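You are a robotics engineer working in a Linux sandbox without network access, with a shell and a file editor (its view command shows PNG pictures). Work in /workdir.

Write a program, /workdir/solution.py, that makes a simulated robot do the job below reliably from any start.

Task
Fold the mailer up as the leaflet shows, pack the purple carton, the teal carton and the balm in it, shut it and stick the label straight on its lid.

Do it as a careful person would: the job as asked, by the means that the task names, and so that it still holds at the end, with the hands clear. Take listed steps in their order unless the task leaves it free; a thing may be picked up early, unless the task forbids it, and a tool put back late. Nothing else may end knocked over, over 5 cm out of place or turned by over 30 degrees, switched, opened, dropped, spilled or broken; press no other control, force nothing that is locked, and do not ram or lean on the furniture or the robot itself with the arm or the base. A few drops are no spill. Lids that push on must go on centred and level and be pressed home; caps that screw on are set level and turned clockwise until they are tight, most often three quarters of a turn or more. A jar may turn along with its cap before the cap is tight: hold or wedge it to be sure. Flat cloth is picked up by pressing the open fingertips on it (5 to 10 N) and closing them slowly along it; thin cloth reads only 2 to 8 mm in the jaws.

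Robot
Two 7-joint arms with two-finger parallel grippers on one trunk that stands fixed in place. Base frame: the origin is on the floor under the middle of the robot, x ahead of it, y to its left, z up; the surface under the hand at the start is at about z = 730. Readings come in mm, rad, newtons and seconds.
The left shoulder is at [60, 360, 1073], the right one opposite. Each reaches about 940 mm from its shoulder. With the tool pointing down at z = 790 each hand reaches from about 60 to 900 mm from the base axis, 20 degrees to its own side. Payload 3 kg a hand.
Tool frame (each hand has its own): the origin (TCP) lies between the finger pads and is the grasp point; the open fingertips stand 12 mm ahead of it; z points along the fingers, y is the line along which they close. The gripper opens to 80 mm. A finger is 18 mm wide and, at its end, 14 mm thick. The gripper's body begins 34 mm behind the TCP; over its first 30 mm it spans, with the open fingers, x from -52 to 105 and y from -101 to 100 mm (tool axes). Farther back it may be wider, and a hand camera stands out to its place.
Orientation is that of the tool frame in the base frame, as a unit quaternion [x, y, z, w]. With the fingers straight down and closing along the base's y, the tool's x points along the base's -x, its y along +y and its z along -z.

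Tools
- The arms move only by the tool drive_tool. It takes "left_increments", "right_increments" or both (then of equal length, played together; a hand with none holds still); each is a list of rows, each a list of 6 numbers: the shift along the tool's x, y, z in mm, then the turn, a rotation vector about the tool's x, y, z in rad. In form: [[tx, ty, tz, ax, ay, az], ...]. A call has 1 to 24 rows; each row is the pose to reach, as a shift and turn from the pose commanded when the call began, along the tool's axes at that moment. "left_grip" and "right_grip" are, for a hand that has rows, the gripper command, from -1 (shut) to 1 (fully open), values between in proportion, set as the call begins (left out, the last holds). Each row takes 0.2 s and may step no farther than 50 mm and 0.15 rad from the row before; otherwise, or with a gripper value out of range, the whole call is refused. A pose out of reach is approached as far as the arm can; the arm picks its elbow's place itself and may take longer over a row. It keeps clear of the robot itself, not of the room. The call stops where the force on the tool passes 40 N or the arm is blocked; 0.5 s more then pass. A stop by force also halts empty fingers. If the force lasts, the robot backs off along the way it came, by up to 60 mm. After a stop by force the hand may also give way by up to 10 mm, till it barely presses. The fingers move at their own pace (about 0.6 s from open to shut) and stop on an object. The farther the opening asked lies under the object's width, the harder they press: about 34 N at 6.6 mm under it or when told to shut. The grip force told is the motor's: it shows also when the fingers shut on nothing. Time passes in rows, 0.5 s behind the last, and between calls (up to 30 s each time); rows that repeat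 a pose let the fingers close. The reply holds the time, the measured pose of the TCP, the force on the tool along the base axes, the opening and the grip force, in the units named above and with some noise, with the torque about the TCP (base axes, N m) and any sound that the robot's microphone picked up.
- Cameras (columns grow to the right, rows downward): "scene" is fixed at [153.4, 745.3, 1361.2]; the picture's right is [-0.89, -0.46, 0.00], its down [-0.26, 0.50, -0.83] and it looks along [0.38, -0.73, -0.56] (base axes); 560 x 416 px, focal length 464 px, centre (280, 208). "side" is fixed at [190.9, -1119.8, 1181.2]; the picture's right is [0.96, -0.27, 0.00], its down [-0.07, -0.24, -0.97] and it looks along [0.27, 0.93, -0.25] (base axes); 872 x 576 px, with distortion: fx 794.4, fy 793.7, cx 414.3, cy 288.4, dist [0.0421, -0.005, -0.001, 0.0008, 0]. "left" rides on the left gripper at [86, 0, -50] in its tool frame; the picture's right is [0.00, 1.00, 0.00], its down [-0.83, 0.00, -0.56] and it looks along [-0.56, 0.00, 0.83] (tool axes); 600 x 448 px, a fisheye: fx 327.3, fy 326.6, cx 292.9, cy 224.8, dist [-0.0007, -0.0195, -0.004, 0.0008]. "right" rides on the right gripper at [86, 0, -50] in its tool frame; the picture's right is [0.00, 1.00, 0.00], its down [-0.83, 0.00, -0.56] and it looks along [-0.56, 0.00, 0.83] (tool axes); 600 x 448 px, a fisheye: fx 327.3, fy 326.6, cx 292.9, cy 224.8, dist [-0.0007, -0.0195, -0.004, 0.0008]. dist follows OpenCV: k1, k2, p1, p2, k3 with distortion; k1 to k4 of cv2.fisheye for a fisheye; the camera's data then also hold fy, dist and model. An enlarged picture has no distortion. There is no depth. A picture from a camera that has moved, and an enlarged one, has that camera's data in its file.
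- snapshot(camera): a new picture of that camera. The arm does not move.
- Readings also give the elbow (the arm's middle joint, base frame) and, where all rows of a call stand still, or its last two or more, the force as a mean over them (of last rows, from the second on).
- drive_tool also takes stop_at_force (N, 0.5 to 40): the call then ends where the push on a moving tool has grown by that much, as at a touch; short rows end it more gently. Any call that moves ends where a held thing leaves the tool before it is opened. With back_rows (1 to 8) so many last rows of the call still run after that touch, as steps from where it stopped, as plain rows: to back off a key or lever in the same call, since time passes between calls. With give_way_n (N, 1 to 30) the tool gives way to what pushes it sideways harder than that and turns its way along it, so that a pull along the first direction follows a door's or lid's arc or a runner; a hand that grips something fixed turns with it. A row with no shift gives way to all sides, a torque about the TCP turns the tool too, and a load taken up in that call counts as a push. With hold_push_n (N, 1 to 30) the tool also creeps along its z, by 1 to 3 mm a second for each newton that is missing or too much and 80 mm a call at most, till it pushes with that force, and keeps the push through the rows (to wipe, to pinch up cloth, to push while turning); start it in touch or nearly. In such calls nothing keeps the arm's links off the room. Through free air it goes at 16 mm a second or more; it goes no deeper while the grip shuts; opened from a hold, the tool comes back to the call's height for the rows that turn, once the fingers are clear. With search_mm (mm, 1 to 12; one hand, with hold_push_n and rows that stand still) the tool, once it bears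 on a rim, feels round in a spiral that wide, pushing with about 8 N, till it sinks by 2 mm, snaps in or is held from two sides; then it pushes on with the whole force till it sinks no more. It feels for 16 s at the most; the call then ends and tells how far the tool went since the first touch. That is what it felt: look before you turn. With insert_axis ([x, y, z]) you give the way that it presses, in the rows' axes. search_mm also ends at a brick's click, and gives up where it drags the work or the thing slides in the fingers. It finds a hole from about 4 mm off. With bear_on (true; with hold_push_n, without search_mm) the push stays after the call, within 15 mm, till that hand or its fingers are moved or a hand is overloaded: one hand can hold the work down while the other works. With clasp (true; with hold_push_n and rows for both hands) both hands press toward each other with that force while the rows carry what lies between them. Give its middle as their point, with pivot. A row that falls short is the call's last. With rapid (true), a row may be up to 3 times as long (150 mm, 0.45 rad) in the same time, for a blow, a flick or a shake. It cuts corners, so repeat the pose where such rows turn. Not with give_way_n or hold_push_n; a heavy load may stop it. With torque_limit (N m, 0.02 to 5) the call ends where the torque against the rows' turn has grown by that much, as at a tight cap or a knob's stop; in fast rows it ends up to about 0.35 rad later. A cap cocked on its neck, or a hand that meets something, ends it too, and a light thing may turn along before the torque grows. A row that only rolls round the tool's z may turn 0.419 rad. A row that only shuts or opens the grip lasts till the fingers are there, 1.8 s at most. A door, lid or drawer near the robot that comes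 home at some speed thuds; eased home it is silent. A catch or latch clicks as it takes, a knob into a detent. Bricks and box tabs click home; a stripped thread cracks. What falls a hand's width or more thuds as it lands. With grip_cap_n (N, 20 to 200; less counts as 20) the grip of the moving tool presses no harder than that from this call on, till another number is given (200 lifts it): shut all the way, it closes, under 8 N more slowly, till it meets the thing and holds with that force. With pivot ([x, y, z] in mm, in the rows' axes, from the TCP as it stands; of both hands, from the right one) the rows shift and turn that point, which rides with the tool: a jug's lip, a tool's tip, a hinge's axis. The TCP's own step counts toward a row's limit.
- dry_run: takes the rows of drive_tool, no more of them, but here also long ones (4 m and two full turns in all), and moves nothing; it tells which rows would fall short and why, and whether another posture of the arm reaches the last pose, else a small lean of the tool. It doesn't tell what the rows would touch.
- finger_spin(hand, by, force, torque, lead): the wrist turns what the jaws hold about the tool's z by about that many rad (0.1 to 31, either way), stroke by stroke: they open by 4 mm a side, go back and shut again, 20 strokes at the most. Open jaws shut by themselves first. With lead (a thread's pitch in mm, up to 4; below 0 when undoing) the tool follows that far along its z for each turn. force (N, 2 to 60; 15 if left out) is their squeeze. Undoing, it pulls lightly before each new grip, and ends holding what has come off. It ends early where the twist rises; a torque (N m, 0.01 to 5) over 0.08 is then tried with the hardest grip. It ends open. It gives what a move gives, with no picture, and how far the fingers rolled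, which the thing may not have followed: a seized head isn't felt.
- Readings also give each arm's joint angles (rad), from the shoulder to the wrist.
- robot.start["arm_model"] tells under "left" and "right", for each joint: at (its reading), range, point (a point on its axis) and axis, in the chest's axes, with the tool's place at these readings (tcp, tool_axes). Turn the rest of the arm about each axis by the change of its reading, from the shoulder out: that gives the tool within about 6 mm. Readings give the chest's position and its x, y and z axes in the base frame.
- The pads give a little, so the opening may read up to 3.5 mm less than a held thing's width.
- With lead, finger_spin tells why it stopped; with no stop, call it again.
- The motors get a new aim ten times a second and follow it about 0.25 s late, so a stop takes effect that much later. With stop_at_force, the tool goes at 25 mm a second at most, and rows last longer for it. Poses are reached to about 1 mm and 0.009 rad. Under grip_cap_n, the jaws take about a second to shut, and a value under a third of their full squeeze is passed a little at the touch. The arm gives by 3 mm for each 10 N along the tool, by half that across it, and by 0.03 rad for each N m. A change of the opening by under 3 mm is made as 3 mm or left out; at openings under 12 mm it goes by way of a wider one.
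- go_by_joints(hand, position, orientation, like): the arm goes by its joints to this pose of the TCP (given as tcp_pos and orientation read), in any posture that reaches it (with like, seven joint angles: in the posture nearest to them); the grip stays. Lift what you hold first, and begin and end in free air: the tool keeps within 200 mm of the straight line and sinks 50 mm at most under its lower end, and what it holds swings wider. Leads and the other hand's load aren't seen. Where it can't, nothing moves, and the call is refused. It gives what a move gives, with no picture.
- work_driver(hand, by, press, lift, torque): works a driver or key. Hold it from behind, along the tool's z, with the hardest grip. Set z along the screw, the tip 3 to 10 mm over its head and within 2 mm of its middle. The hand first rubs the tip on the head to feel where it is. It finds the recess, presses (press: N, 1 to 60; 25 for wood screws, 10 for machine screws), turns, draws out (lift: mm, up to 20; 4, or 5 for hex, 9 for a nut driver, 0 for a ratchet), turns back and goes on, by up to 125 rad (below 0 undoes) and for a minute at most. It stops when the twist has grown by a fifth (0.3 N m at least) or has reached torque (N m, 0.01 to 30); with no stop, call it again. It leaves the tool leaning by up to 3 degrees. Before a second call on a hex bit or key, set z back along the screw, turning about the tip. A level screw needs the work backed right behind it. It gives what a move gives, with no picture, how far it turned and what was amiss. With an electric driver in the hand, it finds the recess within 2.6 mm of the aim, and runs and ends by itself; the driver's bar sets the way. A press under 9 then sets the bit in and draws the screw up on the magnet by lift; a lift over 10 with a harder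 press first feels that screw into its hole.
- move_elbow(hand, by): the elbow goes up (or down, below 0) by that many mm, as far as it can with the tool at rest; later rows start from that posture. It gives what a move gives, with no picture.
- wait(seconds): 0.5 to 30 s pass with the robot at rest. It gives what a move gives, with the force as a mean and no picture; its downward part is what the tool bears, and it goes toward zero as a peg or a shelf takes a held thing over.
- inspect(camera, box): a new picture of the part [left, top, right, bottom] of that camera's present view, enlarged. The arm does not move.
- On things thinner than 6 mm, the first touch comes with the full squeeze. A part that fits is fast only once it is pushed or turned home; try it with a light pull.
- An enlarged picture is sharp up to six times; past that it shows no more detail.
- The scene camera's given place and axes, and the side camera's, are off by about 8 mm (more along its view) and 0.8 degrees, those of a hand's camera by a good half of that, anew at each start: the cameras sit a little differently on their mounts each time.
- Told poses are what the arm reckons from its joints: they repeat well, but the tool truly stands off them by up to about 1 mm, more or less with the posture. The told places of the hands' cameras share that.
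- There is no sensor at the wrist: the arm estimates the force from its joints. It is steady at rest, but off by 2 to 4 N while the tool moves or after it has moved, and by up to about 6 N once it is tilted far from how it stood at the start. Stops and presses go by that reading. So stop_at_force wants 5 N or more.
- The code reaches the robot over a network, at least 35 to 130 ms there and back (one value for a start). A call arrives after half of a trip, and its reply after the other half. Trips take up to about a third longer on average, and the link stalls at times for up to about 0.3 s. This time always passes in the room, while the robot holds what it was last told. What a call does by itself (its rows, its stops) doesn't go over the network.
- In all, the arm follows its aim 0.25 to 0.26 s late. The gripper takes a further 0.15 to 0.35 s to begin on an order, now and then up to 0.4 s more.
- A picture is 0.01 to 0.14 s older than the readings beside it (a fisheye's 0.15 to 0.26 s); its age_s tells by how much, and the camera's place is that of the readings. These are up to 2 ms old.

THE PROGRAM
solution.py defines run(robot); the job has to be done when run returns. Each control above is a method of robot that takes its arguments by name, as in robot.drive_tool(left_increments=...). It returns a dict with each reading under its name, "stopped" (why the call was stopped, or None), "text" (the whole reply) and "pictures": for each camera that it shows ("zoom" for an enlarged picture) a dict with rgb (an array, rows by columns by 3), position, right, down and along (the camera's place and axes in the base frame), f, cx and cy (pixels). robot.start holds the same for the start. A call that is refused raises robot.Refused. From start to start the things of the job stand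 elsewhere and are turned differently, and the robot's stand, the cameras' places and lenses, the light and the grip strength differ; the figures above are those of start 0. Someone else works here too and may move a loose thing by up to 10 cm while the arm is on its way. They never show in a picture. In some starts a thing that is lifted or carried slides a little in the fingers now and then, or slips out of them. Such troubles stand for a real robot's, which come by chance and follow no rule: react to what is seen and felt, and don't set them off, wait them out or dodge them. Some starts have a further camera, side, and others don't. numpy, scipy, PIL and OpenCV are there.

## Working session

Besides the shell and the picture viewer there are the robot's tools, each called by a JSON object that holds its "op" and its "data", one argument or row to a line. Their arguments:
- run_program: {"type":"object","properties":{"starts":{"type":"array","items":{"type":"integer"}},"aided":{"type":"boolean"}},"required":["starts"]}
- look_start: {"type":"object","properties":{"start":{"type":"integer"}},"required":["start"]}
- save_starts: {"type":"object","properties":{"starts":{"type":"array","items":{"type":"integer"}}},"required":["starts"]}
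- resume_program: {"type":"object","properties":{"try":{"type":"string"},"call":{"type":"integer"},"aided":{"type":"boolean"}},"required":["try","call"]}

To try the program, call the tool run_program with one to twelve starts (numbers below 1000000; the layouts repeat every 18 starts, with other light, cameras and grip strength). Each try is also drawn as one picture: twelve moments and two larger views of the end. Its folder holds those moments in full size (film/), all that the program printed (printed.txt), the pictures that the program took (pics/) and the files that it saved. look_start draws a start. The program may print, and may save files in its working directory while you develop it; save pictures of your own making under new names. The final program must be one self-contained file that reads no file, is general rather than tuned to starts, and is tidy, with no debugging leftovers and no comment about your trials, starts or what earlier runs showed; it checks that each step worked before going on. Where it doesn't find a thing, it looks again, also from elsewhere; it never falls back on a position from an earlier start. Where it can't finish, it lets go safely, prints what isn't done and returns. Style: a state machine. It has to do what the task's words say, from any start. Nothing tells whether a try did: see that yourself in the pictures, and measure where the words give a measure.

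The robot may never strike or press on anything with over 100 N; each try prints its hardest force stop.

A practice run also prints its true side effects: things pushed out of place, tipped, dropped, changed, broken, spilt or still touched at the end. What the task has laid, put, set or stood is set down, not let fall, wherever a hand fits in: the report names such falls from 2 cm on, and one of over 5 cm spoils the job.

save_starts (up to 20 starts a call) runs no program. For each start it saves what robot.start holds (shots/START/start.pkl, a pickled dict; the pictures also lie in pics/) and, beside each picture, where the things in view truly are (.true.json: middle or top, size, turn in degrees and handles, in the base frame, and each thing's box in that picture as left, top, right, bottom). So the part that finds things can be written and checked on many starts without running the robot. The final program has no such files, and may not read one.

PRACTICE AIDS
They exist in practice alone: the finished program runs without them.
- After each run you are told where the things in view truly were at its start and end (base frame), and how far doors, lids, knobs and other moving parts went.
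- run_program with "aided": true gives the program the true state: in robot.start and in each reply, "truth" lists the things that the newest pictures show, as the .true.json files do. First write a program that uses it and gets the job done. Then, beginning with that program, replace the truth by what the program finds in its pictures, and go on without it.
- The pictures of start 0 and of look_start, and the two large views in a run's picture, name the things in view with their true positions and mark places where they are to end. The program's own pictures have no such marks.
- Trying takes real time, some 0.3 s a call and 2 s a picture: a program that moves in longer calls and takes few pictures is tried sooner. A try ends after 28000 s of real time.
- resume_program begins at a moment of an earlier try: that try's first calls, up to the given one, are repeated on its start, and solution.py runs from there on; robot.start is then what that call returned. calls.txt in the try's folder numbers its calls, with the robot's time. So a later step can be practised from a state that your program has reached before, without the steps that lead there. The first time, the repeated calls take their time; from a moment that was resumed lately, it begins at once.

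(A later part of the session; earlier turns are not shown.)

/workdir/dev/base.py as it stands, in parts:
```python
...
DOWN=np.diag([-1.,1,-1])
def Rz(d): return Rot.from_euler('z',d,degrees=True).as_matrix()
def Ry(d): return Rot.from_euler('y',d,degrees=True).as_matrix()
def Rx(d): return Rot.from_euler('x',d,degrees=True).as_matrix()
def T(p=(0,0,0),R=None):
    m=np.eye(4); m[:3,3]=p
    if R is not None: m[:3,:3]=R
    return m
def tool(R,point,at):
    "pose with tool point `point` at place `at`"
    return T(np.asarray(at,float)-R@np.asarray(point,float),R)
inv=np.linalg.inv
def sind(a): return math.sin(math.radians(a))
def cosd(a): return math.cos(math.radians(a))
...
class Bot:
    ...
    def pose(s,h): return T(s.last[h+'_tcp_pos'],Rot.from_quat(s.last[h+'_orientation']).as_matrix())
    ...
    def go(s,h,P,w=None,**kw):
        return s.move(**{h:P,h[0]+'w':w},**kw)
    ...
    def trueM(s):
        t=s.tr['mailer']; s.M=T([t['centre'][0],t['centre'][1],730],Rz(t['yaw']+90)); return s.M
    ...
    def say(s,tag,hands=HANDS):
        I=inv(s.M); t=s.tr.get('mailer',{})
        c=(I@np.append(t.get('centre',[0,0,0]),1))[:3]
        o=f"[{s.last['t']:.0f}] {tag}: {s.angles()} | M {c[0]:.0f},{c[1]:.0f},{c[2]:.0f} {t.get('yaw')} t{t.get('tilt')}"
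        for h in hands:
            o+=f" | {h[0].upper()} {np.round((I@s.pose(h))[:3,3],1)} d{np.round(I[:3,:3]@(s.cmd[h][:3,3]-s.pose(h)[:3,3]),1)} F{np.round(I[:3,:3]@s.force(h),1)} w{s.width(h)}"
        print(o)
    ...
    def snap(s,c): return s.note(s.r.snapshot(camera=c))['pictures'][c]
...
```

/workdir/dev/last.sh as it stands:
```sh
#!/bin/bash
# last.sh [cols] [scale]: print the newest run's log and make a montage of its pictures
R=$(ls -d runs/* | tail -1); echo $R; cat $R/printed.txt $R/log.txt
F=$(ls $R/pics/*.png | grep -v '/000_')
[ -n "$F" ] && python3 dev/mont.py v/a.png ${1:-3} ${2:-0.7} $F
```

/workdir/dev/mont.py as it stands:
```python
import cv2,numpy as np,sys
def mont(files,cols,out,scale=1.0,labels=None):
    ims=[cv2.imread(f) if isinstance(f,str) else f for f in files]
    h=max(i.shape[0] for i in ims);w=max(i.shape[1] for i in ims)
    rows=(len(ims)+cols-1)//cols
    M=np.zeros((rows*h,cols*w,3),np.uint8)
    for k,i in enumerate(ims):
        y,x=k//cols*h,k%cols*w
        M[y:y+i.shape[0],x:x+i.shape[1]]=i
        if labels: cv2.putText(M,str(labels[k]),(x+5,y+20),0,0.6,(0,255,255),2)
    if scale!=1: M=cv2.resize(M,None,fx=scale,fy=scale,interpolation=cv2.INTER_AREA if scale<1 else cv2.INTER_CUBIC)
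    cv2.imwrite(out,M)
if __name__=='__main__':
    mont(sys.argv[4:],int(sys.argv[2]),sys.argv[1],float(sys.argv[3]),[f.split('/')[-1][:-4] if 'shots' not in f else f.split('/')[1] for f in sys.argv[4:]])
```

{"op": "resume_program", "data": {
  "try": "016_start0",
  "call": 7,
  "aided": true
}}

```text
start 0: the program ran to its end; ended at 47 s after 22 calls; force stops 0; side effects: swap box is still touched; picture: runs/017_start0/film.png
truly, at the start (base frame, mm): mailer middle [529.0, 147.0, 731.0], turned -106.0 degrees; purple carton middle [774.0, -134.0, 749.0], turned -12.0 degrees; mailer inside top [533.0, 146.0, 733.0], turned -106.0 degrees; teal carton middle [760.0, -189.0, 749.0], turned -15.0 degrees; balm middle [746.0, -244.0, 747.0], turned -18.0 degrees; label middle [410.0, -187.0, 805.0], turned -76.0 degrees; label feeder middle [447.0, -178.0, 767.0], turned -76.0 degrees; swatch stick middle [624.0, -368.0, 748.0], turned 89.0 degrees; swatch stick middle [658.0, -368.0, 748.0], turned 90.0 degrees; mailer front wall middle [440.0, 173.0, 731.0], turned to 0.0 degrees (shut 90.0, open 0.0); swatch stick middle [691.0, -368.0, 748.0], turned 91.0 degrees; mailer back wall middle [618.0, 121.0, 731.0], turned to -0.0 degrees (shut 90.0, open 0.0); mailer left outer wall middle [565.0, 272.0, 731.0], turned to 0.0 degrees (shut 90.0, open 0.0); mailer right outer wall middle [492.0, 23.0, 731.0], turned to 0.0 degrees (shut 90.0, open 0.0); mailer left front ear middle [475.0, 291.0, 731.0], turned to -0.0 degrees (shut 90.0, open 0.0); mailer right front ear middle [406.0, 56.0, 731.0], turned to -0.0 degrees (shut 90.0, open 0.0)
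truly, at the end (base frame, mm): mailer middle [455.0, 143.0, 731.0], turned -92.0 degrees; purple carton middle [774.0, -134.0, 749.0], turned -12.0 degrees; mailer inside top [459.0, 143.0, 733.0], turned -92.0 degrees; teal carton middle [760.0, -189.0, 749.0], turned -15.0 degrees; balm middle [746.0, -244.0, 747.0], turned -18.0 degrees; label middle [410.0, -187.0, 805.0], turned -76.0 degrees; mailer front wall middle [363.0, 147.0, 732.0], turned to 0.0 degrees (shut 90.0, open 0.0); mailer back wall middle [548.0, 140.0, 731.0], turned to -0.0 degrees (shut 90.0, open 0.0); mailer left outer wall middle [460.0, 273.0, 732.0], turned to 0.0 degrees (shut 90.0, open 0.0); mailer right outer wall middle [451.0, 13.0, 732.0], turned to 0.0 degrees (shut 90.0, open 0.0); mailer left front ear middle [368.0, 269.0, 732.0], turned to 0.0 degrees (shut 90.0, open 0.0); mailer right front ear middle [359.0, 24.0, 732.0], turned to 0.0 degrees (shut 90.0, open 0.0); mailer left back ear middle [551.0, 262.0, 732.0], turned to 0.0 degrees (shut 90.0, open 0.0); mailer right back ear middle [543.0, 18.0, 732.0], turned to 0.0 degrees (shut 90.0, open 0.0); mailer left wall top middle [461.0, 308.0, 732.0], turned to 0.1 degrees (shut 90.0, open 0.0); mailer right wall top middle [449.0, -21.0, 732.0], turned to 0.1 degrees (shut 90.0, open 0.0)
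truly, parts that move: mailer front wall turns from 90 (shut) to 0 (open) degrees: 0 at the start, 0 to 0 on the way, 0 at the end; mailer back wall turns from 90 (shut) to 0 (open) degrees: -0 at the start, -0 to 1.9 on the way, -0 at the end; mailer left outer wall turns from 90 (shut) to 0 (open) degrees: 0 at the start, 0 to 0 on the way, 0 at the end; mailer right outer wall turns from 90 (shut) to 0 (open) degrees: 0 at the start, 0 to 0 on the way, 0 at the end; mailer left front ear turns from 90 (shut) to 0 (open) degrees: -0 at the start, -0 to -0 on the way, 0 at the end; mailer right front ear turns from 90 (shut) to 0 (open) degrees: -0 at the start, -0 to -0 on the way, 0 at the end; mailer left wall top turns from 90 (shut) to 0 (open) degrees: 0 at the start, 0 to 0.1 on the way, 0.1 at the end; mailer right wall top turns from 90 (shut) to 0 (open) degrees: 0 at the start, 0 to 0.1 on the way, 0.1 at the end
```

```bash
cd /workdir; dev/last.sh 2 1
```

```text
runs/017_start0
[19] hold:  | M -0,1,1 -92.0 t0 | L [182.9 24.6 330.1] d[0.4 0.1 -0.2] F[0.1 -0.2 0.6] w79.8 | R [-10.7 0.5 17.4] d[0.1 -0.5 -6.0] F[-2.2 -4.3 12.5] w79.6
[23] down:  | M -0,1,1 -92.0 t0 | L [316.0 -0.9 12.3] d[0.5 0.9 -0.3] F[-0.1 1.0 1.6] w80.1 | R [-10.7 0.6 17.4] d[0.1 -0.6 -6.0] F[-2.1 -4.1 12.2] w79.6
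[24] in:  | M -1,1,1 -92.0 t0 | L [308.7 -0.1 12.9] d[-2.2 0.1 -0.9] F[6.2 1.2 -0.2] w79.8 | R [-11.5 1.5 17.5] d[0.8 -1.5 -6.1] F[-2.7 -3.7 12.2] w79.6
[25] a1: BW=0.6 L=0.9 | M -1,1,1 -92.0 t0 | L [308.6 -0.1 17.8] d[-2.1 0.1 -1.6] F[5.3 0.8 0.5] w79.8
[26] a2: BW=1.1 L=1.4 | M -1,1,1 -92.0 t0 | L [308.6 -0.2 21.4] d[-2.2 0.2 -1.0] F[5.7 0.2 1.0] w79.8
[27] a4: BW=1.9 L=2.6 | M -1,1,1 -92.0 t0 | L [307.9 -0.2 30.0] d[-1.9 0.2 -1.2] F[5.0 1.6 0.9] w79.8
[28] a7: TF=0.4 | M -1,1,1 -92.0 t0 | L [304.6 -0.6 41.3] d[0.3 0.6 -0.1] F[0.5 1.0 1.2] w79.8
[29] a10: TF=0.4 | M -1,1,1 -92.0 t0 | L [302.7 -0.5 54.0] d[0.5 0.5 -0.6] F[-0.2 1.2 0.0] w79.8
[30] a15: TF=0.4 | M -1,1,1 -92.0 t0 | L [298.3 -0.5 73.6] d[0.5 0.5 -0.3] F[-2.0 0.3 0.1] w79.8
[32] a20: TF=0.4 | M -1,1,1 -92.0 t0 | L [292.7 -0.8 92.7] d[0.1 0.8 0.0] F[-0.6 0.4 0.9] w79.8
[34] a25: TF=0.4 | M -1,1,1 -92.0 t0 | L [284.7 -0.8 111.7] d[0.3 0.8 -0.2] F[0.7 0.1 0.6] w79.8
[35] a30: TF=0.4 | M -1,1,1 -92.0 t0 | L [275.1 -0.4 130.4] d[0.6 0.4 -0.9] F[-0.4 0.8 0.6] w79.8
[38] a40: TF=0.4 | M -1,1,1 -92.0 t0 | L [251.7 -0.7 163.3] d[0.6 0.7 -0.8] F[-0.5 -0.2 0.5] w79.8
[40] a50:  | M -1,1,1 -92.0 t0 | L [222.9 -0.5 190.8] d[0.5 0.5 0.1] F[-0.5 0.3 0.9] w79.8
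[42] a60:  | M -1,1,1 -92.0 t0 | L [189.3 -0.7 214.3] d[0.5 0.7 -0.4] F[0.2 1.4 1.1] w79.8
[45] a70:  | M -1,1,1 -92.0 t0 | L [152.3 -0.4 230.3] d[0.3 0.4 0.4] F[0.0 -0.3 1.4] w79.8
[47] a80:  | M -1,1,1 -92.0 t0 | L [112.6 -0.6 241.2] d[0.4 0.6 -0.2] F[0.4 1.3 1.5] w79.8
```

```bash
cd /workdir; cat dev/base.py > solution.py; cat >> solution.py <<'E'
def run(robot):
    b=Bot(robot); M=b.trueM()
    h='left'
    Rh=Ry(-20)@DOWN
    H=lambda M,z: M@tool(Rh,[9,0,12],[-15,0,z])
    b.go('right',H(M,30))
    b.go('right',H(M,8))
    b.go('right',H(M,-3.5),step=3); b.say('hold')
    def edge():
        a=[b.tr['mailer '+n]['now'] for n in('back wall','lid','tuck flap')]; c=np.cumsum(a)
        return sum(l*sind(x) for l,x in zip((62.5,120,56),c))
    for name,R,pt,pre,st in (('side',DOWN,[9,0,12],2.5,1.5),('side',DOWN,[9,0,12],4,5),('pad',Ry(2.6)@Rz(-90)@DOWN,[0,40,12],2.5,1.5),('pad',Ry(2.6)@Rz(-90)@DOWN,[0,40,12],2.5,5)):
        def P(a,L,v=0):
            return M@tool(R,pt,[61.5+L*cosd(a)+1.5*sind(a),v,L*sind(a)+min(a,5)*0.1])
        b.go(h,P(0,246)@T([0,0,-15]))
        b.go(h,P(0,246),step=4)
        b.go(h,P(0,238.5-pre),step=3); b.say(name+' in')
        for a in (1,2,3,4,6,8,10,13,16):
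            b.go(h,P(a,238.5-pre),step=st); tip=(inv(M)@b.pose(h)@np.append(pt,1))[2]
            b.say('a%d slip %.1f'%(a,tip-edge()),[h])
            if tip-edge()>6: break
        b.go(h,P(a,250))
E
```

```text
(no output)
```

{"op": "resume_program", "data": {
  "try": "016_start0",
  "call": 7,
  "aided": true
}}

```text
start 0: the program ran to its end; ended at 74 s after 47 calls; force stops 0; side effects: swap box is still touched; picture: runs/018_start0/film.png
truly, at the start (base frame, mm): mailer middle [529.0, 147.0, 731.0], turned -106.0 degrees; purple carton middle [774.0, -134.0, 749.0], turned -12.0 degrees; mailer inside top [533.0, 146.0, 733.0], turned -106.0 degrees; teal carton middle [760.0, -189.0, 749.0], turned -15.0 degrees; balm middle [746.0, -244.0, 747.0], turned -18.0 degrees; label middle [410.0, -187.0, 805.0], turned -76.0 degrees; label feeder middle [447.0, -178.0, 767.0], turned -76.0 degrees; swatch stick middle [624.0, -368.0, 748.0], turned 89.0 degrees; swatch stick middle [658.0, -368.0, 748.0], turned 90.0 degrees; mailer front wall middle [440.0, 173.0, 731.0], turned to 0.0 degrees (shut 90.0, open 0.0); swatch stick middle [691.0, -368.0, 748.0], turned 91.0 degrees; mailer back wall middle [618.0, 121.0, 731.0], turned to -0.0 degrees (shut 90.0, open 0.0); mailer left outer wall middle [565.0, 272.0, 731.0], turned to 0.0 degrees (shut 90.0, open 0.0); mailer right outer wall middle [492.0, 23.0, 731.0], turned to 0.0 degrees (shut 90.0, open 0.0); mailer left front ear middle [475.0, 291.0, 731.0], turned to -0.0 degrees (shut 90.0, open 0.0); mailer right front ear middle [406.0, 56.0, 731.0], turned to -0.0 degrees (shut 90.0, open 0.0)
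truly, at the end (base frame, mm): mailer middle [454.0, 143.0, 731.0], turned -92.0 degrees; purple carton middle [774.0, -134.0, 749.0], turned -12.0 degrees; mailer inside top [458.0, 143.0, 733.0], turned -92.0 degrees; teal carton middle [760.0, -189.0, 749.0], turned -15.0 degrees; balm middle [746.0, -244.0, 747.0], turned -18.0 degrees; label middle [410.0, -187.0, 805.0], turned -76.0 degrees; mailer tuck flap middle [726.0, 134.0, 732.0], turned to 0.8 degrees (shut 90.0, open 0.0); mailer front wall middle [361.0, 146.0, 732.0], turned to 0.0 degrees (shut 90.0, open 0.0); mailer back wall middle [547.0, 140.0, 732.0], turned to 0.6 degrees (shut 90.0, open 0.0); mailer lid middle [638.0, 137.0, 732.0], turned to -0.9 degrees (shut 90.0, open 0.0); mailer left outer wall middle [459.0, 273.0, 732.0], turned to 0.0 degrees (shut 90.0, open 0.0); mailer right outer wall middle [449.0, 13.0, 732.0], turned to 0.0 degrees (shut 90.0, open 0.0); mailer left front ear middle [367.0, 269.0, 732.0], turned to 0.0 degrees (shut 90.0, open 0.0); mailer right front ear middle [358.0, 24.0, 732.0], turned to 0.0 degrees (shut 90.0, open 0.0); mailer right lid wing middle [635.0, 26.0, 732.0], turned to 0.3 degrees (shut 90.0, open 0.0); mailer left lid wing middle [643.0, 247.0, 732.0], turned to 0.3 degrees (shut 90.0, open 0.0)
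truly, parts that move: mailer front wall turns from 90 (shut) to 0 (open) degrees: 0 at the start, 0 to 0 on the way, 0 at the end; mailer back wall turns from 90 (shut) to 0 (open) degrees: -0 at the start, -0 to 8.8 on the way, 0.6 at the end; mailer left outer wall turns from 90 (shut) to 0 (open) degrees: 0 at the start, 0 to 0 on the way, 0 at the end; mailer right outer wall turns from 90 (shut) to 0 (open) degrees: 0 at the start, 0 to 0 on the way, 0 at the end; mailer left front ear turns from 90 (shut) to 0 (open) degrees: -0 at the start, -0 to -0 on the way, 0 at the end; mailer right front ear turns from 90 (shut) to 0 (open) degrees: -0 at the start, -0 to -0 on the way, 0 at the end; mailer right wall top turns from 90 (shut) to 0 (open) degrees: 0.1 at the start, 0.1 to 0.1 on the way, 0.1 at the end; mailer right inner wall turns from 90 (shut) to 0 (open) degrees: -0 at the start, -0 to -0 on the way, -0 at the end
```

```bash
cd /workdir; dev/last.sh 2 1
```

```text
runs/018_start0
[19] hold:  | M -0,0,1 -92.0 t0 | L [182.6 24.2 330.2] d[0.5 0.1 -0.2] F[0.1 0.2 0.5] w79.8 | R [-10.5 0.9 17.5] d[-0.1 -0.9 -6.6] F[-3.4 -3.9 14.4] w79.3
[24] side in: L=0.4 | M -1,1,1 -92.0 t0 | L [308.8 0.1 13.9] d[-2.3 -0.1 -1.9] F[7.3 2.5 -0.4] w80.1 | R [-10.8 1.2 17.6] d[0.2 -1.2 -6.7] F[-4.2 -4.1 14.8] w79.6
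[25] a1 slip -0.4: BW=0.6 L=0.9 | M -1,1,1 -92.0 t0 | L [308.7 0.3 16.9] d[-2.2 -0.3 -0.7] F[6.2 1.1 0.4] w80.1
[26] a2 slip 0.1: BW=1.1 L=1.5 | M -1,1,1 -92.0 t0 | L [308.5 0.4 21.4] d[-2.1 -0.4 -1.0] F[6.0 1.4 0.1] w80.1
[28] a3 slip 0.3: BW=1.6 L=2.0 | M -1,1,1 -92.0 t0 | L [308.3 0.5 25.2] d[-2.0 -0.5 -0.5] F[5.5 1.1 -0.1] w79.8
[29] a4 slip 1.4: BW=2.1 L=2.7 | M -1,1,1 -92.0 t0 | L [308.1 0.5 30.7] d[-2.0 -0.5 -1.8] F[4.6 0.8 0.1] w79.8
[30] a6 slip 25.0:  | M -1,1,1 -92.0 t0 | L [304.7 -0.1 37.3] d[0.7 0.1 -0.1] F[-1.9 0.3 0.4] w79.8
[35] side in:  | M -2,1,1 -92.0 t0 | L [307.0 0.6 13.1] d[-2.0 -0.6 -1.1] F[9.1 0.8 0.6] w80.1 | R [-12.1 2.2 17.4] d[1.4 -2.2 -6.5] F[-5.5 -2.1 13.5] w79.6
[36] a1 slip -0.3: BW=0.6 L=1.1 | M -2,1,1 -92.0 t0 | L [306.8 0.7 18.0] d[-1.8 -0.7 -1.8] F[8.7 1.0 0.6] w80.1
[36] a2 slip 0.1: BW=1.1 L=1.7 | M -2,1,1 -92.0 t0 | L [307.0 0.6 22.3] d[-2.1 -0.6 -1.9] F[7.5 1.1 0.3] w79.8
[37] a3 slip -0.0: BW=1.7 L=2.4 | M -2,1,1 -92.0 t0 | L [306.6 0.6 26.8] d[-1.8 -0.6 -2.2] F[7.4 0.1 0.1] w80.1
[38] a4 slip 1.2: BW=1.9 L=2.9 | M -2,1,1 -92.0 t0 | L [306.4 0.7 30.4] d[-1.8 -0.7 -1.6] F[5.5 0.2 -0.1] w79.8
[39] a6 slip 24.4: TF=0.4 | M -2,1,1 -92.0 t0 | L [303.3 -1.0 37.1] d[0.6 1.0 -0.1] F[-1.6 1.1 0.7] w79.8
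[45] pad in: TF=0.4 | M -2,1,1 -92.0 t0 | L [258.5 -0.3 14.3] d[-0.4 0.3 -0.5] F[5.6 0.1 0.6] w80.1 | R [-12.0 2.3 17.4] d[1.3 -2.3 -6.5] F[-5.3 -1.9 13.4] w79.6
[47] a1 slip 0.2: BW=0.5 L=0.7 TF=0.4 | M -2,1,1 -92.0 t0 | L [258.9 -0.3 18.4] d[-0.8 0.3 -0.4] F[5.2 0.5 1.6] w80.1
[48] a2 slip -0.3: BW=1.2 L=1.4 TF=0.4 | M -2,1,1 -92.0 t0 | L [258.6 -0.1 23.1] d[-0.6 0.1 -0.9] F[4.4 0.6 0.9] w80.1
[49] a3 slip 0.0: BW=1.7 L=2.0 TF=0.4 | M -2,1,1 -92.0 t0 | L [258.5 0.0 27.3] d[-0.6 -0.0 -0.8] F[5.5 0.5 0.9] w80.1
[50] a4 slip -0.0: BW=2.3 L=2.6 TF=0.4 | M -2,1,1 -92.0 t0 | L [258.2 -0.3 31.6] d[-0.6 0.3 -0.9] F[4.9 0.6 0.8] w80.1
[52] a6 slip 0.2: BW=3.3 L=3.7 TF=0.4 | M -2,1,1 -92.0 t0 | L [257.3 0.1 39.3] d[-0.3 -0.1 -0.3] F[4.7 0.6 0.4] w80.1
[54] a8 slip 0.3: BW=4.6 L=4.6 TF=0.7 | M -2,1,1 -92.0 t0 | L [256.4 -0.4 47.8] d[-0.4 0.4 -0.7] F[2.6 2.2 0.6] w80.1
[55] a10 slip 0.5: BW=5.5 L=5.7 TF=1.1 | M -2,1,1 -92.0 t0 | L [255.2 -0.2 55.4] d[-0.4 0.2 -0.1] F[3.4 1.7 1.6] w80.1
[58] a13 slip 0.1: BW=7.2 L=7.4 TF=1.8 | M -2,1,1 -92.0 t0 | L [252.6 -0.2 67.7] d[-0.2 0.2 -0.3] F[3.6 -1.0 0.0] w80.1
[60] a16 slip 0.1: BW=8.8 L=8.8 TF=2.4 | M -2,1,1 -92.0 t0 | L [249.6 -0.1 78.9] d[-0.2 0.1 0.5] F[2.8 1.3 -0.7] w80.1
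[65] pad in: BW=0.6 L=-0.9 TF=0.8 | M -2,1,1 -92.0 t0 | L [259.1 -0.2 14.3] d[-1.0 0.2 -0.5] F[3.9 0.8 1.1] w80.1 | R [-11.8 2.3 17.4] d[1.1 -2.3 -6.5] F[-5.0 -1.7 13.2] w79.6
[66] a1 slip 0.1: BW=0.6 L=0.5 TF=0.8 | M -2,1,1 -92.0 t0 | L [258.9 0.0 18.6] d[-0.8 -0.0 -0.6] F[4.0 1.7 -0.9] w80.1
[66] a2 slip 0.4: BW=1.0 L=1.2 TF=0.8 | M -2,1,1 -92.0 t0 | L [258.8 -0.2 22.7] d[-0.8 0.2 -0.5] F[4.2 1.4 -0.7] w80.1
[67] a3 slip 0.1: BW=1.5 L=1.9 TF=0.8 | M -2,1,1 -92.0 t0 | L [258.4 0.0 26.6] d[-0.5 -0.0 -0.1] F[4.4 1.2 0.4] w80.1
[68] a4 slip 0.3: BW=2.1 L=2.3 TF=0.8 | M -2,1,1 -92.0 t0 | L [258.4 -0.1 30.6] d[-0.7 0.1 0.1] F[3.0 2.2 -0.4] w80.1
[69] a6 slip 0.5: BW=3.3 L=3.4 TF=0.8 | M -2,1,1 -92.0 t0 | L [257.7 -0.0 39.1] d[-0.7 0.0 -0.1] F[4.0 2.0 -0.1] w80.1
[70] a8 slip 0.2: BW=4.5 L=4.7 TF=0.8 | M -2,1,1 -92.0 t0 | L [256.5 -0.0 47.7] d[-0.5 0.0 -0.6] F[3.3 -0.2 0.1] w80.1
[71] a10 slip 0.9: BW=5.4 L=5.6 TF=1.1 | M -2,1,1 -92.0 t0 | L [255.5 -0.2 55.1] d[-0.7 0.2 0.2] F[4.1 1.2 1.3] w80.1
[72] a13 slip 0.5: BW=7.1 L=7.3 TF=1.8 | M -2,1,1 -92.0 t0 | L [252.8 0.0 67.4] d[-0.4 -0.0 -0.0] F[3.8 1.7 1.8] w80.1
[73] a16 slip 0.8: BW=8.8 L=8.7 TF=2.4 | M -2,1,1 -92.0 t0 | L [249.7 -0.1 79.2] d[-0.3 0.1 0.2] F[3.7 0.2 1.3] w80.1
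```

```bash
cd /workdir; cat dev/base.py > solution.py; cat >> solution.py <<'E'
def run(robot):
    b=Bot(robot); M=b.trueM()
    h='left'
    Rh=Ry(-20)@DOWN
    H=lambda M,z: M@tool(Rh,[9,0,12],[-15,0,z])
    b.go('right',H(M,30))
    b.go('right',H(M,8))
    b.go('right',H(M,-3.5),step=3); b.say('hold')
    def edge():
        a=[b.tr['mailer '+n]['now'] for n in('back wall','lid','tuck flap')]; c=np.cumsum(a)
        return np.array([61.5+sum(l*cosd(x) for l,x in zip((62.5,120,56),c)),sum(l*sind(x) for l,x in zip((62.5,120,56),c))])
    R,pt=Ry(2.6)@Rz(-90)@DOWN,[0,40,12]
    def P(a,L,v=0):
        return M@tool(R,pt,[61.5+L*cosd(a)+1.5*sind(a),v,L*sind(a)+min(a,5)*0.1])
    b.go(h,P(0,246)@T([0,0,-15]))
    b.go(h,P(0,246),step=4)
    b.go(h,P(0,236),step=3); b.say('in')
    for a in (8,16,20,24,28):
        b.go(h,[P(x,236-(x/28)**2*1.8) for x in np.linspace(a-4 if a>16 else a-8,a,5)],step=5); b.say('a%d %s'%(a,edge()),[h])
    b.go(h,[P(x,236-(x/28)**2*1.8) for x in np.linspace(a,12,8)],step=5); b.say('back',[h])
    b.go(h,P(12,250)); b.say('off %s'%edge(),[h])
    # ramp
    def Q(a,L,lean): return M@tool(Ry(lean)@DOWN,[9,0,12],[61.5+L*cosd(a)+1.5*sind(a),0,L*sind(a)])
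    b.go(h,[P(25,250),Q(25,255,0),Q(25,255,30),Q(3.2,255,30)]); b.say('ready',[h])
    b.go(h,Q(3.2,236,30),step=5); b.say('under',[h])
    for a in (8,14,20,26,32,40,50,60,70,80,90,100):
        b.go(h,Q(a,230,30),step=8); b.say('r%d %s'%(a,edge()),[h])
        if a in(20,60): b.snap('side')
    b.snap('side')
    b.go(h,[Q(a,230,30) for a in range(90,20,-10)]); b.say('released',[h])
E
```

```text
(no output)
```

{"op": "resume_program", "data": {
  "try": "016_start0",
  "call": 7,
  "aided": true
}}

```text
start 0: the program ran to its end; ended at 66 s after 31 calls; force stops 1, the hardest at 40 N; side effects: swap box is still touched; picture: runs/019_start0/film.png
truly, at the start (base frame, mm): mailer middle [529.0, 147.0, 731.0], turned -106.0 degrees; purple carton middle [774.0, -134.0, 749.0], turned -12.0 degrees; mailer inside top [533.0, 146.0, 733.0], turned -106.0 degrees; teal carton middle [760.0, -189.0, 749.0], turned -15.0 degrees; balm middle [746.0, -244.0, 747.0], turned -18.0 degrees; label middle [410.0, -187.0, 805.0], turned -76.0 degrees; label feeder middle [447.0, -178.0, 767.0], turned -76.0 degrees; swatch stick middle [624.0, -368.0, 748.0], turned 89.0 degrees; swatch stick middle [658.0, -368.0, 748.0], turned 90.0 degrees; mailer front wall middle [440.0, 173.0, 731.0], turned to 0.0 degrees (shut 90.0, open 0.0); swatch stick middle [691.0, -368.0, 748.0], turned 91.0 degrees; mailer back wall middle [618.0, 121.0, 731.0], turned to -0.0 degrees (shut 90.0, open 0.0); mailer left outer wall middle [565.0, 272.0, 731.0], turned to 0.0 degrees (shut 90.0, open 0.0); mailer right outer wall middle [492.0, 23.0, 731.0], turned to 0.0 degrees (shut 90.0, open 0.0); mailer left front ear middle [475.0, 291.0, 731.0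], turned to -0.0 degrees (shut 90.0, open 0.0); mailer right front ear middle [406.0, 56.0, 731.0], turned to -0.0 degrees (shut 90.0, open 0.0)
truly, at the end (base frame, mm): mailer middle [457.0, 144.0, 732.0], turned -92.0 degrees; purple carton middle [774.0, -134.0, 749.0], turned -12.0 degrees; mailer inside top [461.0, 144.0, 733.0], turned -92.0 degrees; teal carton middle [760.0, -189.0, 749.0], turned -15.0 degrees; balm middle [746.0, -244.0, 747.0], turned -18.0 degrees; label middle [410.0, -187.0, 805.0], turned -76.0 degrees; mailer front wall middle [364.0, 148.0, 732.0], turned to 0.0 degrees (shut 90.0, open 0.0); mailer back wall middle [550.0, 140.0, 731.0], turned to -0.0 degrees (shut 90.0, open 0.0); mailer right outer wall middle [451.0, 14.0, 732.0], turned to 0.0 degrees (shut 90.0, open 0.0); mailer left outer wall middle [462.0, 274.0, 732.0], turned to 0.0 degrees (shut 90.0, open 0.0); mailer right front ear middle [360.0, 25.0, 732.0], turned to 0.0 degrees (shut 90.0, open 0.0); mailer left front ear middle [370.0, 270.0, 732.0], turned to 0.0 degrees (shut 90.0, open 0.0); mailer right back ear middle [543.0, 18.0, 732.0], turned to 0.0 degrees (shut 90.0, open 0.0); mailer left back ear middle [553.0, 263.0, 732.0], turned to 0.0 degrees (shut 90.0, open 0.0); mailer right wall top middle [450.0, -21.0, 732.0], turned to 0.1 degrees (shut 90.0, open 0.0); mailer left wall top middle [463.0, 309.0, 732.0], turned to 0.1 degrees (shut 90.0, open 0.0)
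truly, parts that move: mailer front wall turns from 90 (shut) to 0 (open) degrees: 0 at the start, 0 to 0 on the way, 0 at the end; mailer back wall turns from 90 (shut) to 0 (open) degrees: -0 at the start, -0 to 12.3 on the way, -0 at the end; mailer left outer wall turns from 90 (shut) to 0 (open) degrees: 0 at the start, 0 to 0 on the way, 0 at the end; mailer right outer wall turns from 90 (shut) to 0 (open) degrees: 0 at the start, 0 to 0 on the way, 0 at the end; mailer left front ear turns from 90 (shut) to 0 (open) degrees: -0 at the start, -0 to -0 on the way, 0 at the end; mailer right front ear turns from 90 (shut) to 0 (open) degrees: -0 at the start, -0 to -0 on the way, 0 at the end; mailer right wall top turns from 90 (shut) to 0 (open) degrees: 0.1 at the start, 0.1 to 0.1 on the way, 0.1 at the end; mailer right inner wall turns from 90 (shut) to 0 (open) degrees: -0 at the start, -0 to -0 on the way, -0 at the end
```

```bash
cd /workdir; dev/last.sh 2 0.8
```

```text
runs/019_start0
[19] hold:  | M -0,0,1 -92.0 t0 | L [182.6 24.2 330.2] d[0.5 0.1 -0.2] F[0.1 0.2 0.5] w79.8 | R [-10.5 0.9 17.5] d[-0.1 -0.9 -6.6] F[-3.4 -3.9 14.4] w79.3
[25] in:  | M -1,1,1 -92.0 t0 | L [260.3 0.1 14.1] d[-2.2 -0.1 -0.3] F[7.3 -0.1 1.3] w80.1 | R [-10.8 1.2 17.5] d[0.2 -1.2 -6.6] F[-4.3 -4.4 15.1] w79.6
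[27] a8 [297.4 33.7]: BW=4.1 L=5.1 TF=1.1 | M -1,1,1 -92.0 t0 | L [257.3 0.3 47.6] d[-1.5 -0.3 -0.5] F[5.3 1.6 0.9] w80.1
[30] a16 [289.9 65.5]: BW=7.9 L=9.9 TF=3.4 | M -1,1,1 -92.0 t0 | L [250.2 0.2 80.2] d[-1.5 -0.2 -1.0] F[5.2 0.2 -0.1] w80.1
[31] a20 [284.4 80.9]: BW=10.2 L=11.9 TF=4.1 | M -1,1,1 -92.0 t0 | L [244.7 0.3 95.3] d[-1.2 -0.3 -0.6] F[5.6 0.9 1.1] w80.1
[33] a24 [277.8 95.9]: BW=12.3 L=14.1 TF=5.1 | M -1,1,1 -92.0 t0 | L [238.2 0.3 110.6] d[-1.1 -0.3 -0.8] F[4.9 -0.1 1.1] w80.1
  TEXT stopped in row 5 (right hand): the force on the tool passed its limit at 40 N (the readings are from after the stop); the commanded pose is now the measured one
[35] a28 [299.9 4.3]: L=1.1 TF=0.9 | M -1,1,2 -92.0 t0 | L [230.2 0.8 124.5] d[0.0 0.0 0.0] F[0.8 0.3 0.3] w79.8
[38] back: L=1.1 TF=0.9 | M -1,1,2 -92.0 t0 | L [252.6 0.0 63.1] d[0.4 -0.0 0.2] F[-0.8 0.8 0.2] w79.8
[39] off [299.9 4.3]: L=1.1 TF=0.9 | M -1,1,2 -92.0 t0 | L [265.8 -0.4 65.8] d[1.2 0.4 0.5] F[-0.6 -0.1 1.3] w79.8
  TEXT left hand out of reach, approached as far as the arm can: row 17 (row 17: the arm is stretched; short by 1.0 mm and 0.052 rad)
[43] ready: TF=0.9 | M -0,1,2 -92.0 t0 | L [304.9 -0.2 115.5] d[25.1 0.2 -95.4] F[0.6 -1.1 0.3] w79.8
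[45] under: L=1.1 TF=0.9 | M -0,1,2 -92.0 t0 | L [286.0 0.3 111.0] d[25.0 -0.3 -91.9] F[1.2 -0.2 0.2] w79.8
[46] r8 [299.9 4.3]: L=1.1 TF=0.9 | M -0,1,1 -92.0 t0 | L [275.7 0.1 128.4] d[27.6 -0.1 -90.5] F[2.3 2.1 -0.2] w79.8
[47] r14 [299.9 4.3]: TF=0.9 | M -0,1,2 -92.0 t0 | L [266.1 -0.4 150.1] d[32.7 0.4 -88.6] F[1.0 0.6 0.6] w79.8
[49] r20 [299.9 4.3]:  | M -0,1,2 -92.0 t0 | L [254.8 -0.4 172.1] d[37.2 0.4 -87.5] F[1.8 -0.1 -0.2] w79.8
[50] r26 [299.9 4.3]:  | M -0,1,2 -92.0 t0 | L [242.1 -0.2 192.0] d[40.6 0.2 -85.3] F[0.4 0.5 0.1] w79.8
[51] r32 [299.9 4.3]:  | M -0,2,2 -92.0 t0 | L [226.1 -0.1 210.1] d[45.0 0.1 -82.3] F[0.9 1.0 0.2] w79.8
[53] r40 [299.9 4.3]:  | M -0,2,2 -92.0 t0 | L [203.2 -0.2 232.7] d[49.2 0.2 -79.0] F[1.6 0.6 0.9] w79.8
[54] r50 [299.9 4.3]:  | M -0,2,2 -92.0 t0 | L [169.9 -0.1 254.4] d[54.4 0.1 -72.3] F[0.6 0.8 0.4] w79.8
[56] r60 [299.9 4.3]:  | M -0,2,2 -92.0 t0 | L [134.0 -0.1 271.5] d[57.6 0.1 -66.4] F[2.7 -0.1 -0.4] w79.8
[58] r70 [299.9 4.3]:  | M -0,2,2 -92.0 t0 | L [94.8 0.2 281.3] d[60.6 -0.2 -59.3] F[1.1 -1.1 -0.2] w79.8
[59] r80 [299.9 4.3]:  | M -0,2,2 -92.0 t0 | L [54.5 0.1 283.5] d[62.2 -0.1 -51.1] F[1.6 1.5 0.2] w79.8
[61] r90 [299.9 4.3]:  | M -0,2,1 -92.0 t0 | L [15.4 -0.5 280.2] d[61.4 0.5 -44.3] F[1.7 0.8 0.3] w79.8
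[63] r100 [299.9 4.3]:  | M -0,2,1 -92.0 t0 | L [-23.1 -0.1 268.7] d[59.9 0.1 -36.3] F[1.6 0.9 -0.7] w79.8
[66] released:  | M 1,2,2 -92.0 t0 | L [232.2 -0.2 205.1] d[43.0 0.2 -84.2] F[0.1 2.0 -0.4] w79.8
```

```bash
cd /workdir; cat dev/base.py > solution.py; cat >> solution.py <<'E'
def run(robot):
    b=Bot(robot); M=b.trueM()
    h='left'
    Rh=Ry(-20)@DOWN
    H=lambda M,z: M@tool(Rh,[9,0,12],[-15,0,z])
    b.go('right',H(M,30))
    b.go('right',H(M,8))
    b.go('right',H(M,-3.5),step=3); b.say('hold')
    def edge():
        a=[b.tr['mailer '+n]['now'] for n in('back wall','lid','tuck flap')]; c=np.cumsum(a)
        return np.array([61.5+sum(l*cosd(x) for l,x in zip((62.5,120,56),c)),sum(l*sind(x) for l,x in zip((62.5,120,56),c))])
    pt=[0,40,12]
    def P(a,L,v=0):
        return M@tool(Ry(2.6+min(a,20)*0.3)@Rz(-90)@DOWN,pt,[61.5+L*cosd(a)+1.5*sind(a),v,L*sind(a)+min(a,5)*0.05])
    b.go(h,P(0,246)@T([0,0,-15]))
    b.go(h,P(0,246),step=4)
    b.go(h,P(0,236),step=3); b.say('in')
    A=lambda x:P(x,236-(x/28)**2*3)
    a0=0
    for a in (10,20,24,28,32):
        b.go(h,[A(x) for x in np.linspace(a0,a,6)[1:]],step=5); b.say('a%d %s'%(a,edge()),[h]); a0=a
        if b.last['stopped']: return
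    for a in (20,12,8,4):
        b.go(h,[A(x) for x in np.linspace(a0,a,6)[1:]],step=5); b.say('a%d %s'%(a,edge()),[h]); a0=a
    b.go(h,P(4,246)); b.say('off %s'%edge(),[h])
    b.go(h,P(0.3,246))
    b.snap('side')
    def Q(a,L,lean): return M@tool(Ry(lean)@Rz(-90)@DOWN,pt,[61.5+L*cosd(a)+1.5*sind(a),0,L*sind(a)])
    for a in (1,4,8,14,20,26,32,40,50,60,70,80,90):
        b.go(h,Q(a,235-min(a,30)/30*8,min(35,4+a*0.7)),step=6); b.say('r%d %s'%(a,edge()),[h])
        if a in(20,60): b.snap('side')
        if b.last['stopped']: return
    b.snap('side')
    b.go(h,[Q(a,227,min(35,4+a*0.7)) for a in range(80,20,-10)]); b.say('released',[h])
E
```

```text
(no output)
```

{"op": "resume_program", "data": {
  "try": "016_start0",
  "call": 7,
  "aided": true
}}

```text
start 0: the program ran to its end; ended at 26 s after 7 calls; force stops 1, the hardest at 40 N; side effects: swap box is still touched; picture: runs/020_start0/film.png
truly, at the start (base frame, mm): mailer middle [529.0, 147.0, 731.0], turned -106.0 degrees; purple carton middle [774.0, -134.0, 749.0], turned -12.0 degrees; mailer inside top [533.0, 146.0, 733.0], turned -106.0 degrees; teal carton middle [760.0, -189.0, 749.0], turned -15.0 degrees; balm middle [746.0, -244.0, 747.0], turned -18.0 degrees; label middle [410.0, -187.0, 805.0], turned -76.0 degrees; label feeder middle [447.0, -178.0, 767.0], turned -76.0 degrees; swatch stick middle [624.0, -368.0, 748.0], turned 89.0 degrees; swatch stick middle [658.0, -368.0, 748.0], turned 90.0 degrees; mailer front wall middle [440.0, 173.0, 731.0], turned to 0.0 degrees (shut 90.0, open 0.0); swatch stick middle [691.0, -368.0, 748.0], turned 91.0 degrees; mailer back wall middle [618.0, 121.0, 731.0], turned to -0.0 degrees (shut 90.0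, open 0.0); mailer left outer wall middle [565.0, 272.0, 731.0], turned to 0.0 degrees (shut 90.0, open 0.0); mailer right outer wall middle [492.0, 23.0, 731.0], turned to 0.0 degrees (shut 90.0, open 0.0); mailer left front ear middle [475.0, 291.0, 731.0], turned to -0.0 degrees (shut 90.0, open 0.0); mailer right front ear middle [406.0, 56.0, 731.0], turned to -0.0 degrees (shut 90.0, open 0.0)
truly, at the end (base frame, mm): mailer middle [454.0, 143.0, 731.0], turned -92.0 degrees; purple carton middle [774.0, -134.0, 749.0], turned -12.0 degrees; mailer inside top [458.0, 143.0, 733.0], turned -92.0 degrees; teal carton middle [760.0, -189.0, 749.0], turned -15.0 degrees; balm middle [746.0, -244.0, 747.0], turned -18.0 degrees; label middle [410.0, -187.0, 805.0], turned -76.0 degrees; mailer tuck flap middle [726.0, 133.0, 732.0], turned to -0.0 degrees (shut 90.0, open 0.0); mailer lid middle [638.0, 136.0, 732.0], turned to 0.1 degrees (shut 90.0, open 0.0); mailer front wall middle [361.0, 146.0, 732.0], turned to 0.0 degrees (shut 90.0, open 0.0); mailer back wall middle [547.0, 140.0, 731.0], turned to -0.0 degrees (shut 90.0, open 0.0); mailer right outer wall middle [449.0, 13.0, 732.0], turned to 0.0 degrees (shut 90.0, open 0.0); mailer left outer wall middle [458.0, 273.0, 732.0], turned to 0.0 degrees (shut 90.0, open 0.0); mailer left lid wing middle [643.0, 247.0, 732.0], turned to 0.0 degrees (shut 90.0, open 0.0); mailer right lid wing middle [635.0, 26.0, 732.0], turned to 0.0 degrees (shut 90.0, open 0.0); mailer right front ear middle [358.0, 24.0, 732.0], turned to 0.0 degrees (shut 90.0, open 0.0); mailer left front ear middle [367.0, 269.0, 732.0], turned to 0.0 degrees (shut 90.0, open 0.0)
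truly, parts that move: mailer front wall turns from 90 (shut) to 0 (open) degrees: 0 at the start, 0 to 0 on the way, 0 at the end; mailer back wall turns from 90 (shut) to 0 (open) degrees: -0 at the start, -0 to -0 on the way, -0 at the end; mailer left outer wall turns from 90 (shut) to 0 (open) degrees: 0 at the start, 0 to 0 on the way, 0 at the end; mailer right outer wall turns from 90 (shut) to 0 (open) degrees: 0 at the start, 0 to 0 on the way, 0 at the end; mailer left front ear turns from 90 (shut) to 0 (open) degrees: -0 at the start, -0 to -0 on the way, 0 at the end; mailer right front ear turns from 90 (shut) to 0 (open) degrees: -0 at the start, -0 to -0 on the way, 0 at the end; mailer right wall top turns from 90 (shut) to 0 (open) degrees: 0.1 at the start, 0.1 to 0.1 on the way, 0.1 at the end; mailer right inner wall turns from 90 (shut) to 0 (open) degrees: -0 at the start, -0 to -0 on the way, -0 at the end
```

```bash
cd /workdir; dev/last.sh 2 0.8
```

```text
runs/020_start0
[19] hold:  | M -0,0,1 -92.0 t0 | L [182.6 24.2 330.2] d[0.5 0.1 -0.2] F[0.1 0.2 0.5] w79.8 | R [-10.5 0.9 17.5] d[-0.1 -0.9 -6.6] F[-3.4 -3.9 14.4] w79.3
[25] in:  | M -1,1,1 -92.0 t0 | L [260.3 0.1 14.1] d[-2.2 -0.1 -0.3] F[7.3 -0.1 1.3] w80.1 | R [-10.8 1.2 17.5] d[0.2 -1.2 -6.6] F[-4.3 -4.4 15.1] w79.6
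  TEXT stopped in row 2 (right hand): the force on the tool passed its limit at 40 N (the readings are from after the stop); the commanded pose is now the measured one
[26] a10 [300.0 0.3]:  | M -2,1,1 -92.0 t0 | L [259.5 0.6 15.1] d[0.0 0.0 0.0] F[0.3 -0.9 0.4] w79.8
```

```bash
cd /workdir; cat dev/base.py > solution.py; cat >> solution.py <<'E'
def run(robot):
    b=Bot(robot); M=b.trueM()
    h='left'; pt=[0,40,12]
    cfgs={'lean20':(Ry(-20)@DOWN,[9,0,12],[-15,0],80,-3.5),
          'alongU':(Rx(10)@Rz(90)@DOWN,[9,0,12],[0,0],80,-3.5),
          'light':(Ry(-20)@DOWN,[9,0,12],[-15,0],80,-1),
          'closed':(DOWN,[0,0,12],[-15,0],0,-3.5),
          'w60':(DOWN,[0,0,12],[-15,0],60,-3.5)}
    for name,(R,p,at,w,z) in cfgs.items():
        stops=0
        def hold():
            M=b.trueM()
            b.go('right',M@tool(R,p,at+[20]),w)
            b.go('right',M@tool(R,p,at+[z]),step=5)
        hold(); b.say(name)
        for k in range(5):
            M=b.trueM()
            P=lambda a,L: M@tool(Ry(2.6)@Rz(-90)@DOWN,pt,[61.5+L*cosd(a)+1.5*sind(a),0,L*sind(a)+min(a,5)*0.05])
            if k==0: b.go(h,P(0,246)@T([0,0,-15]))
            b.go(h,P(0,244),step=8)
            b.go(h,[P(0,236)]+[P(a,236) for a in (2,4,6,8,10,8,6,4,2,0)]+[P(0,244)],step=4.5)
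            if b.last['stopped']:
                stops+=1; b.say('stop'); b.go(h,T([8,0,0])@b.cmd[h]); hold()
        b.say('%s stops %d'%(name,stops))
        b.go('right',T([0,0,30])@b.cmd['right'])
E
```

```text
(no output)
```

{"op": "resume_program", "data": {
  "try": "016_start0",
  "call": 7,
  "aided": true
}}

```text
start 0: the program ran to its end; ended at 198 s after 73 calls; force stops 1, the hardest at 40 N; side effects: none; picture: runs/021_start0/film.png
truly, at the start (base frame, mm): mailer middle [529.0, 147.0, 731.0], turned -106.0 degrees; purple carton middle [774.0, -134.0, 749.0], turned -12.0 degrees; mailer inside top [533.0, 146.0, 733.0], turned -106.0 degrees; teal carton middle [760.0, -189.0, 749.0], turned -15.0 degrees; balm middle [746.0, -244.0, 747.0], turned -18.0 degrees; label middle [410.0, -187.0, 805.0], turned -76.0 degrees; label feeder middle [447.0, -178.0, 767.0], turned -76.0 degrees; swatch stick middle [624.0, -368.0, 748.0], turned 89.0 degrees; swatch stick middle [658.0, -368.0, 748.0], turned 90.0 degrees; mailer front wall middle [440.0, 173.0, 731.0], turned to 0.0 degrees (shut 90.0, open 0.0); swatch stick middle [691.0, -368.0, 748.0], turned 91.0 degrees; mailer back wall middle [618.0, 121.0, 731.0], turned to -0.0 degrees (shut 90.0, open 0.0); mailer left outer wall middle [565.0, 272.0, 731.0], turned to 0.0 degrees (shut 90.0, open 0.0); mailer right outer wall middle [492.0, 23.0, 731.0], turned to 0.0 degrees (shut 90.0, open 0.0); mailer left front ear middle [475.0, 291.0, 731.0], turned to -0.0 degrees (shut 90.0, open 0.0); mailer right front ear middle [406.0, 56.0, 731.0], turned to -0.0 degrees (shut 90.0, open 0.0)
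truly, at the end (base frame, mm): mailer middle [443.0, 147.0, 731.0], turned -91.0 degrees; purple carton middle [774.0, -134.0, 749.0], turned -12.0 degrees; mailer inside top [447.0, 147.0, 733.0], turned -91.0 degrees; teal carton middle [760.0, -189.0, 749.0], turned -15.0 degrees; balm middle [746.0, -244.0, 747.0], turned -18.0 degrees; label middle [410.0, -187.0, 805.0], turned -76.0 degrees; mailer tuck flap middle [715.0, 140.0, 732.0], turned to 1.0 degrees (shut 90.0, open 0.0); mailer lid middle [627.0, 142.0, 732.0], turned to -0.0 degrees (shut 90.0, open 0.0); mailer front wall middle [350.0, 149.0, 732.0], turned to 0.0 degrees (shut 90.0, open 0.0); mailer back wall middle [536.0, 144.0, 732.0], turned to 0.0 degrees (shut 90.0, open 0.0); mailer right outer wall middle [439.0, 17.0, 732.0], turned to 0.0 degrees (shut 90.0, open 0.0); mailer left lid wing middle [631.0, 253.0, 732.0], turned to 0.0 degrees (shut 90.0, open 0.0); mailer left outer wall middle [446.0, 277.0, 732.0], turned to 0.0 degrees (shut 90.0, open 0.0); mailer right lid wing middle [625.0, 32.0, 732.0], turned to 0.0 degrees (shut 90.0, open 0.0); mailer right front ear middle [348.0, 27.0, 732.0], turned to 0.0 degrees (shut 90.0, open 0.0); mailer left front ear middle [354.0, 271.0, 732.0], turned to 0.0 degrees (shut 90.0, open 0.0)
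truly, parts that move: mailer front wall turns from 90 (shut) to 0 (open) degrees: 0 at the start, 0 to 0 on the way, 0 at the end; mailer back wall turns from 90 (shut) to 0 (open) degrees: -0 at the start, -0 to -0 on the way, 0 at the end; mailer left outer wall turns from 90 (shut) to 0 (open) degrees: 0 at the start, 0 to 0 on the way, 0 at the end; mailer right outer wall turns from 90 (shut) to 0 (open) degrees: 0 at the start, 0 to 0 on the way, 0 at the end; mailer left front ear turns from 90 (shut) to 0 (open) degrees: -0 at the start, -0 to -0 on the way, 0 at the end; mailer right front ear turns from 90 (shut) to 0 (open) degrees: -0 at the start, -0 to -0 on the way, 0 at the end; mailer right wall top turns from 90 (shut) to 0 (open) degrees: 0.1 at the start, 0.1 to 0.1 on the way, 0.1 at the end; mailer right inner wall turns from 90 (shut) to 0 (open) degrees: -0 at the start, -0 to -0 on the way, -0 at the end
```

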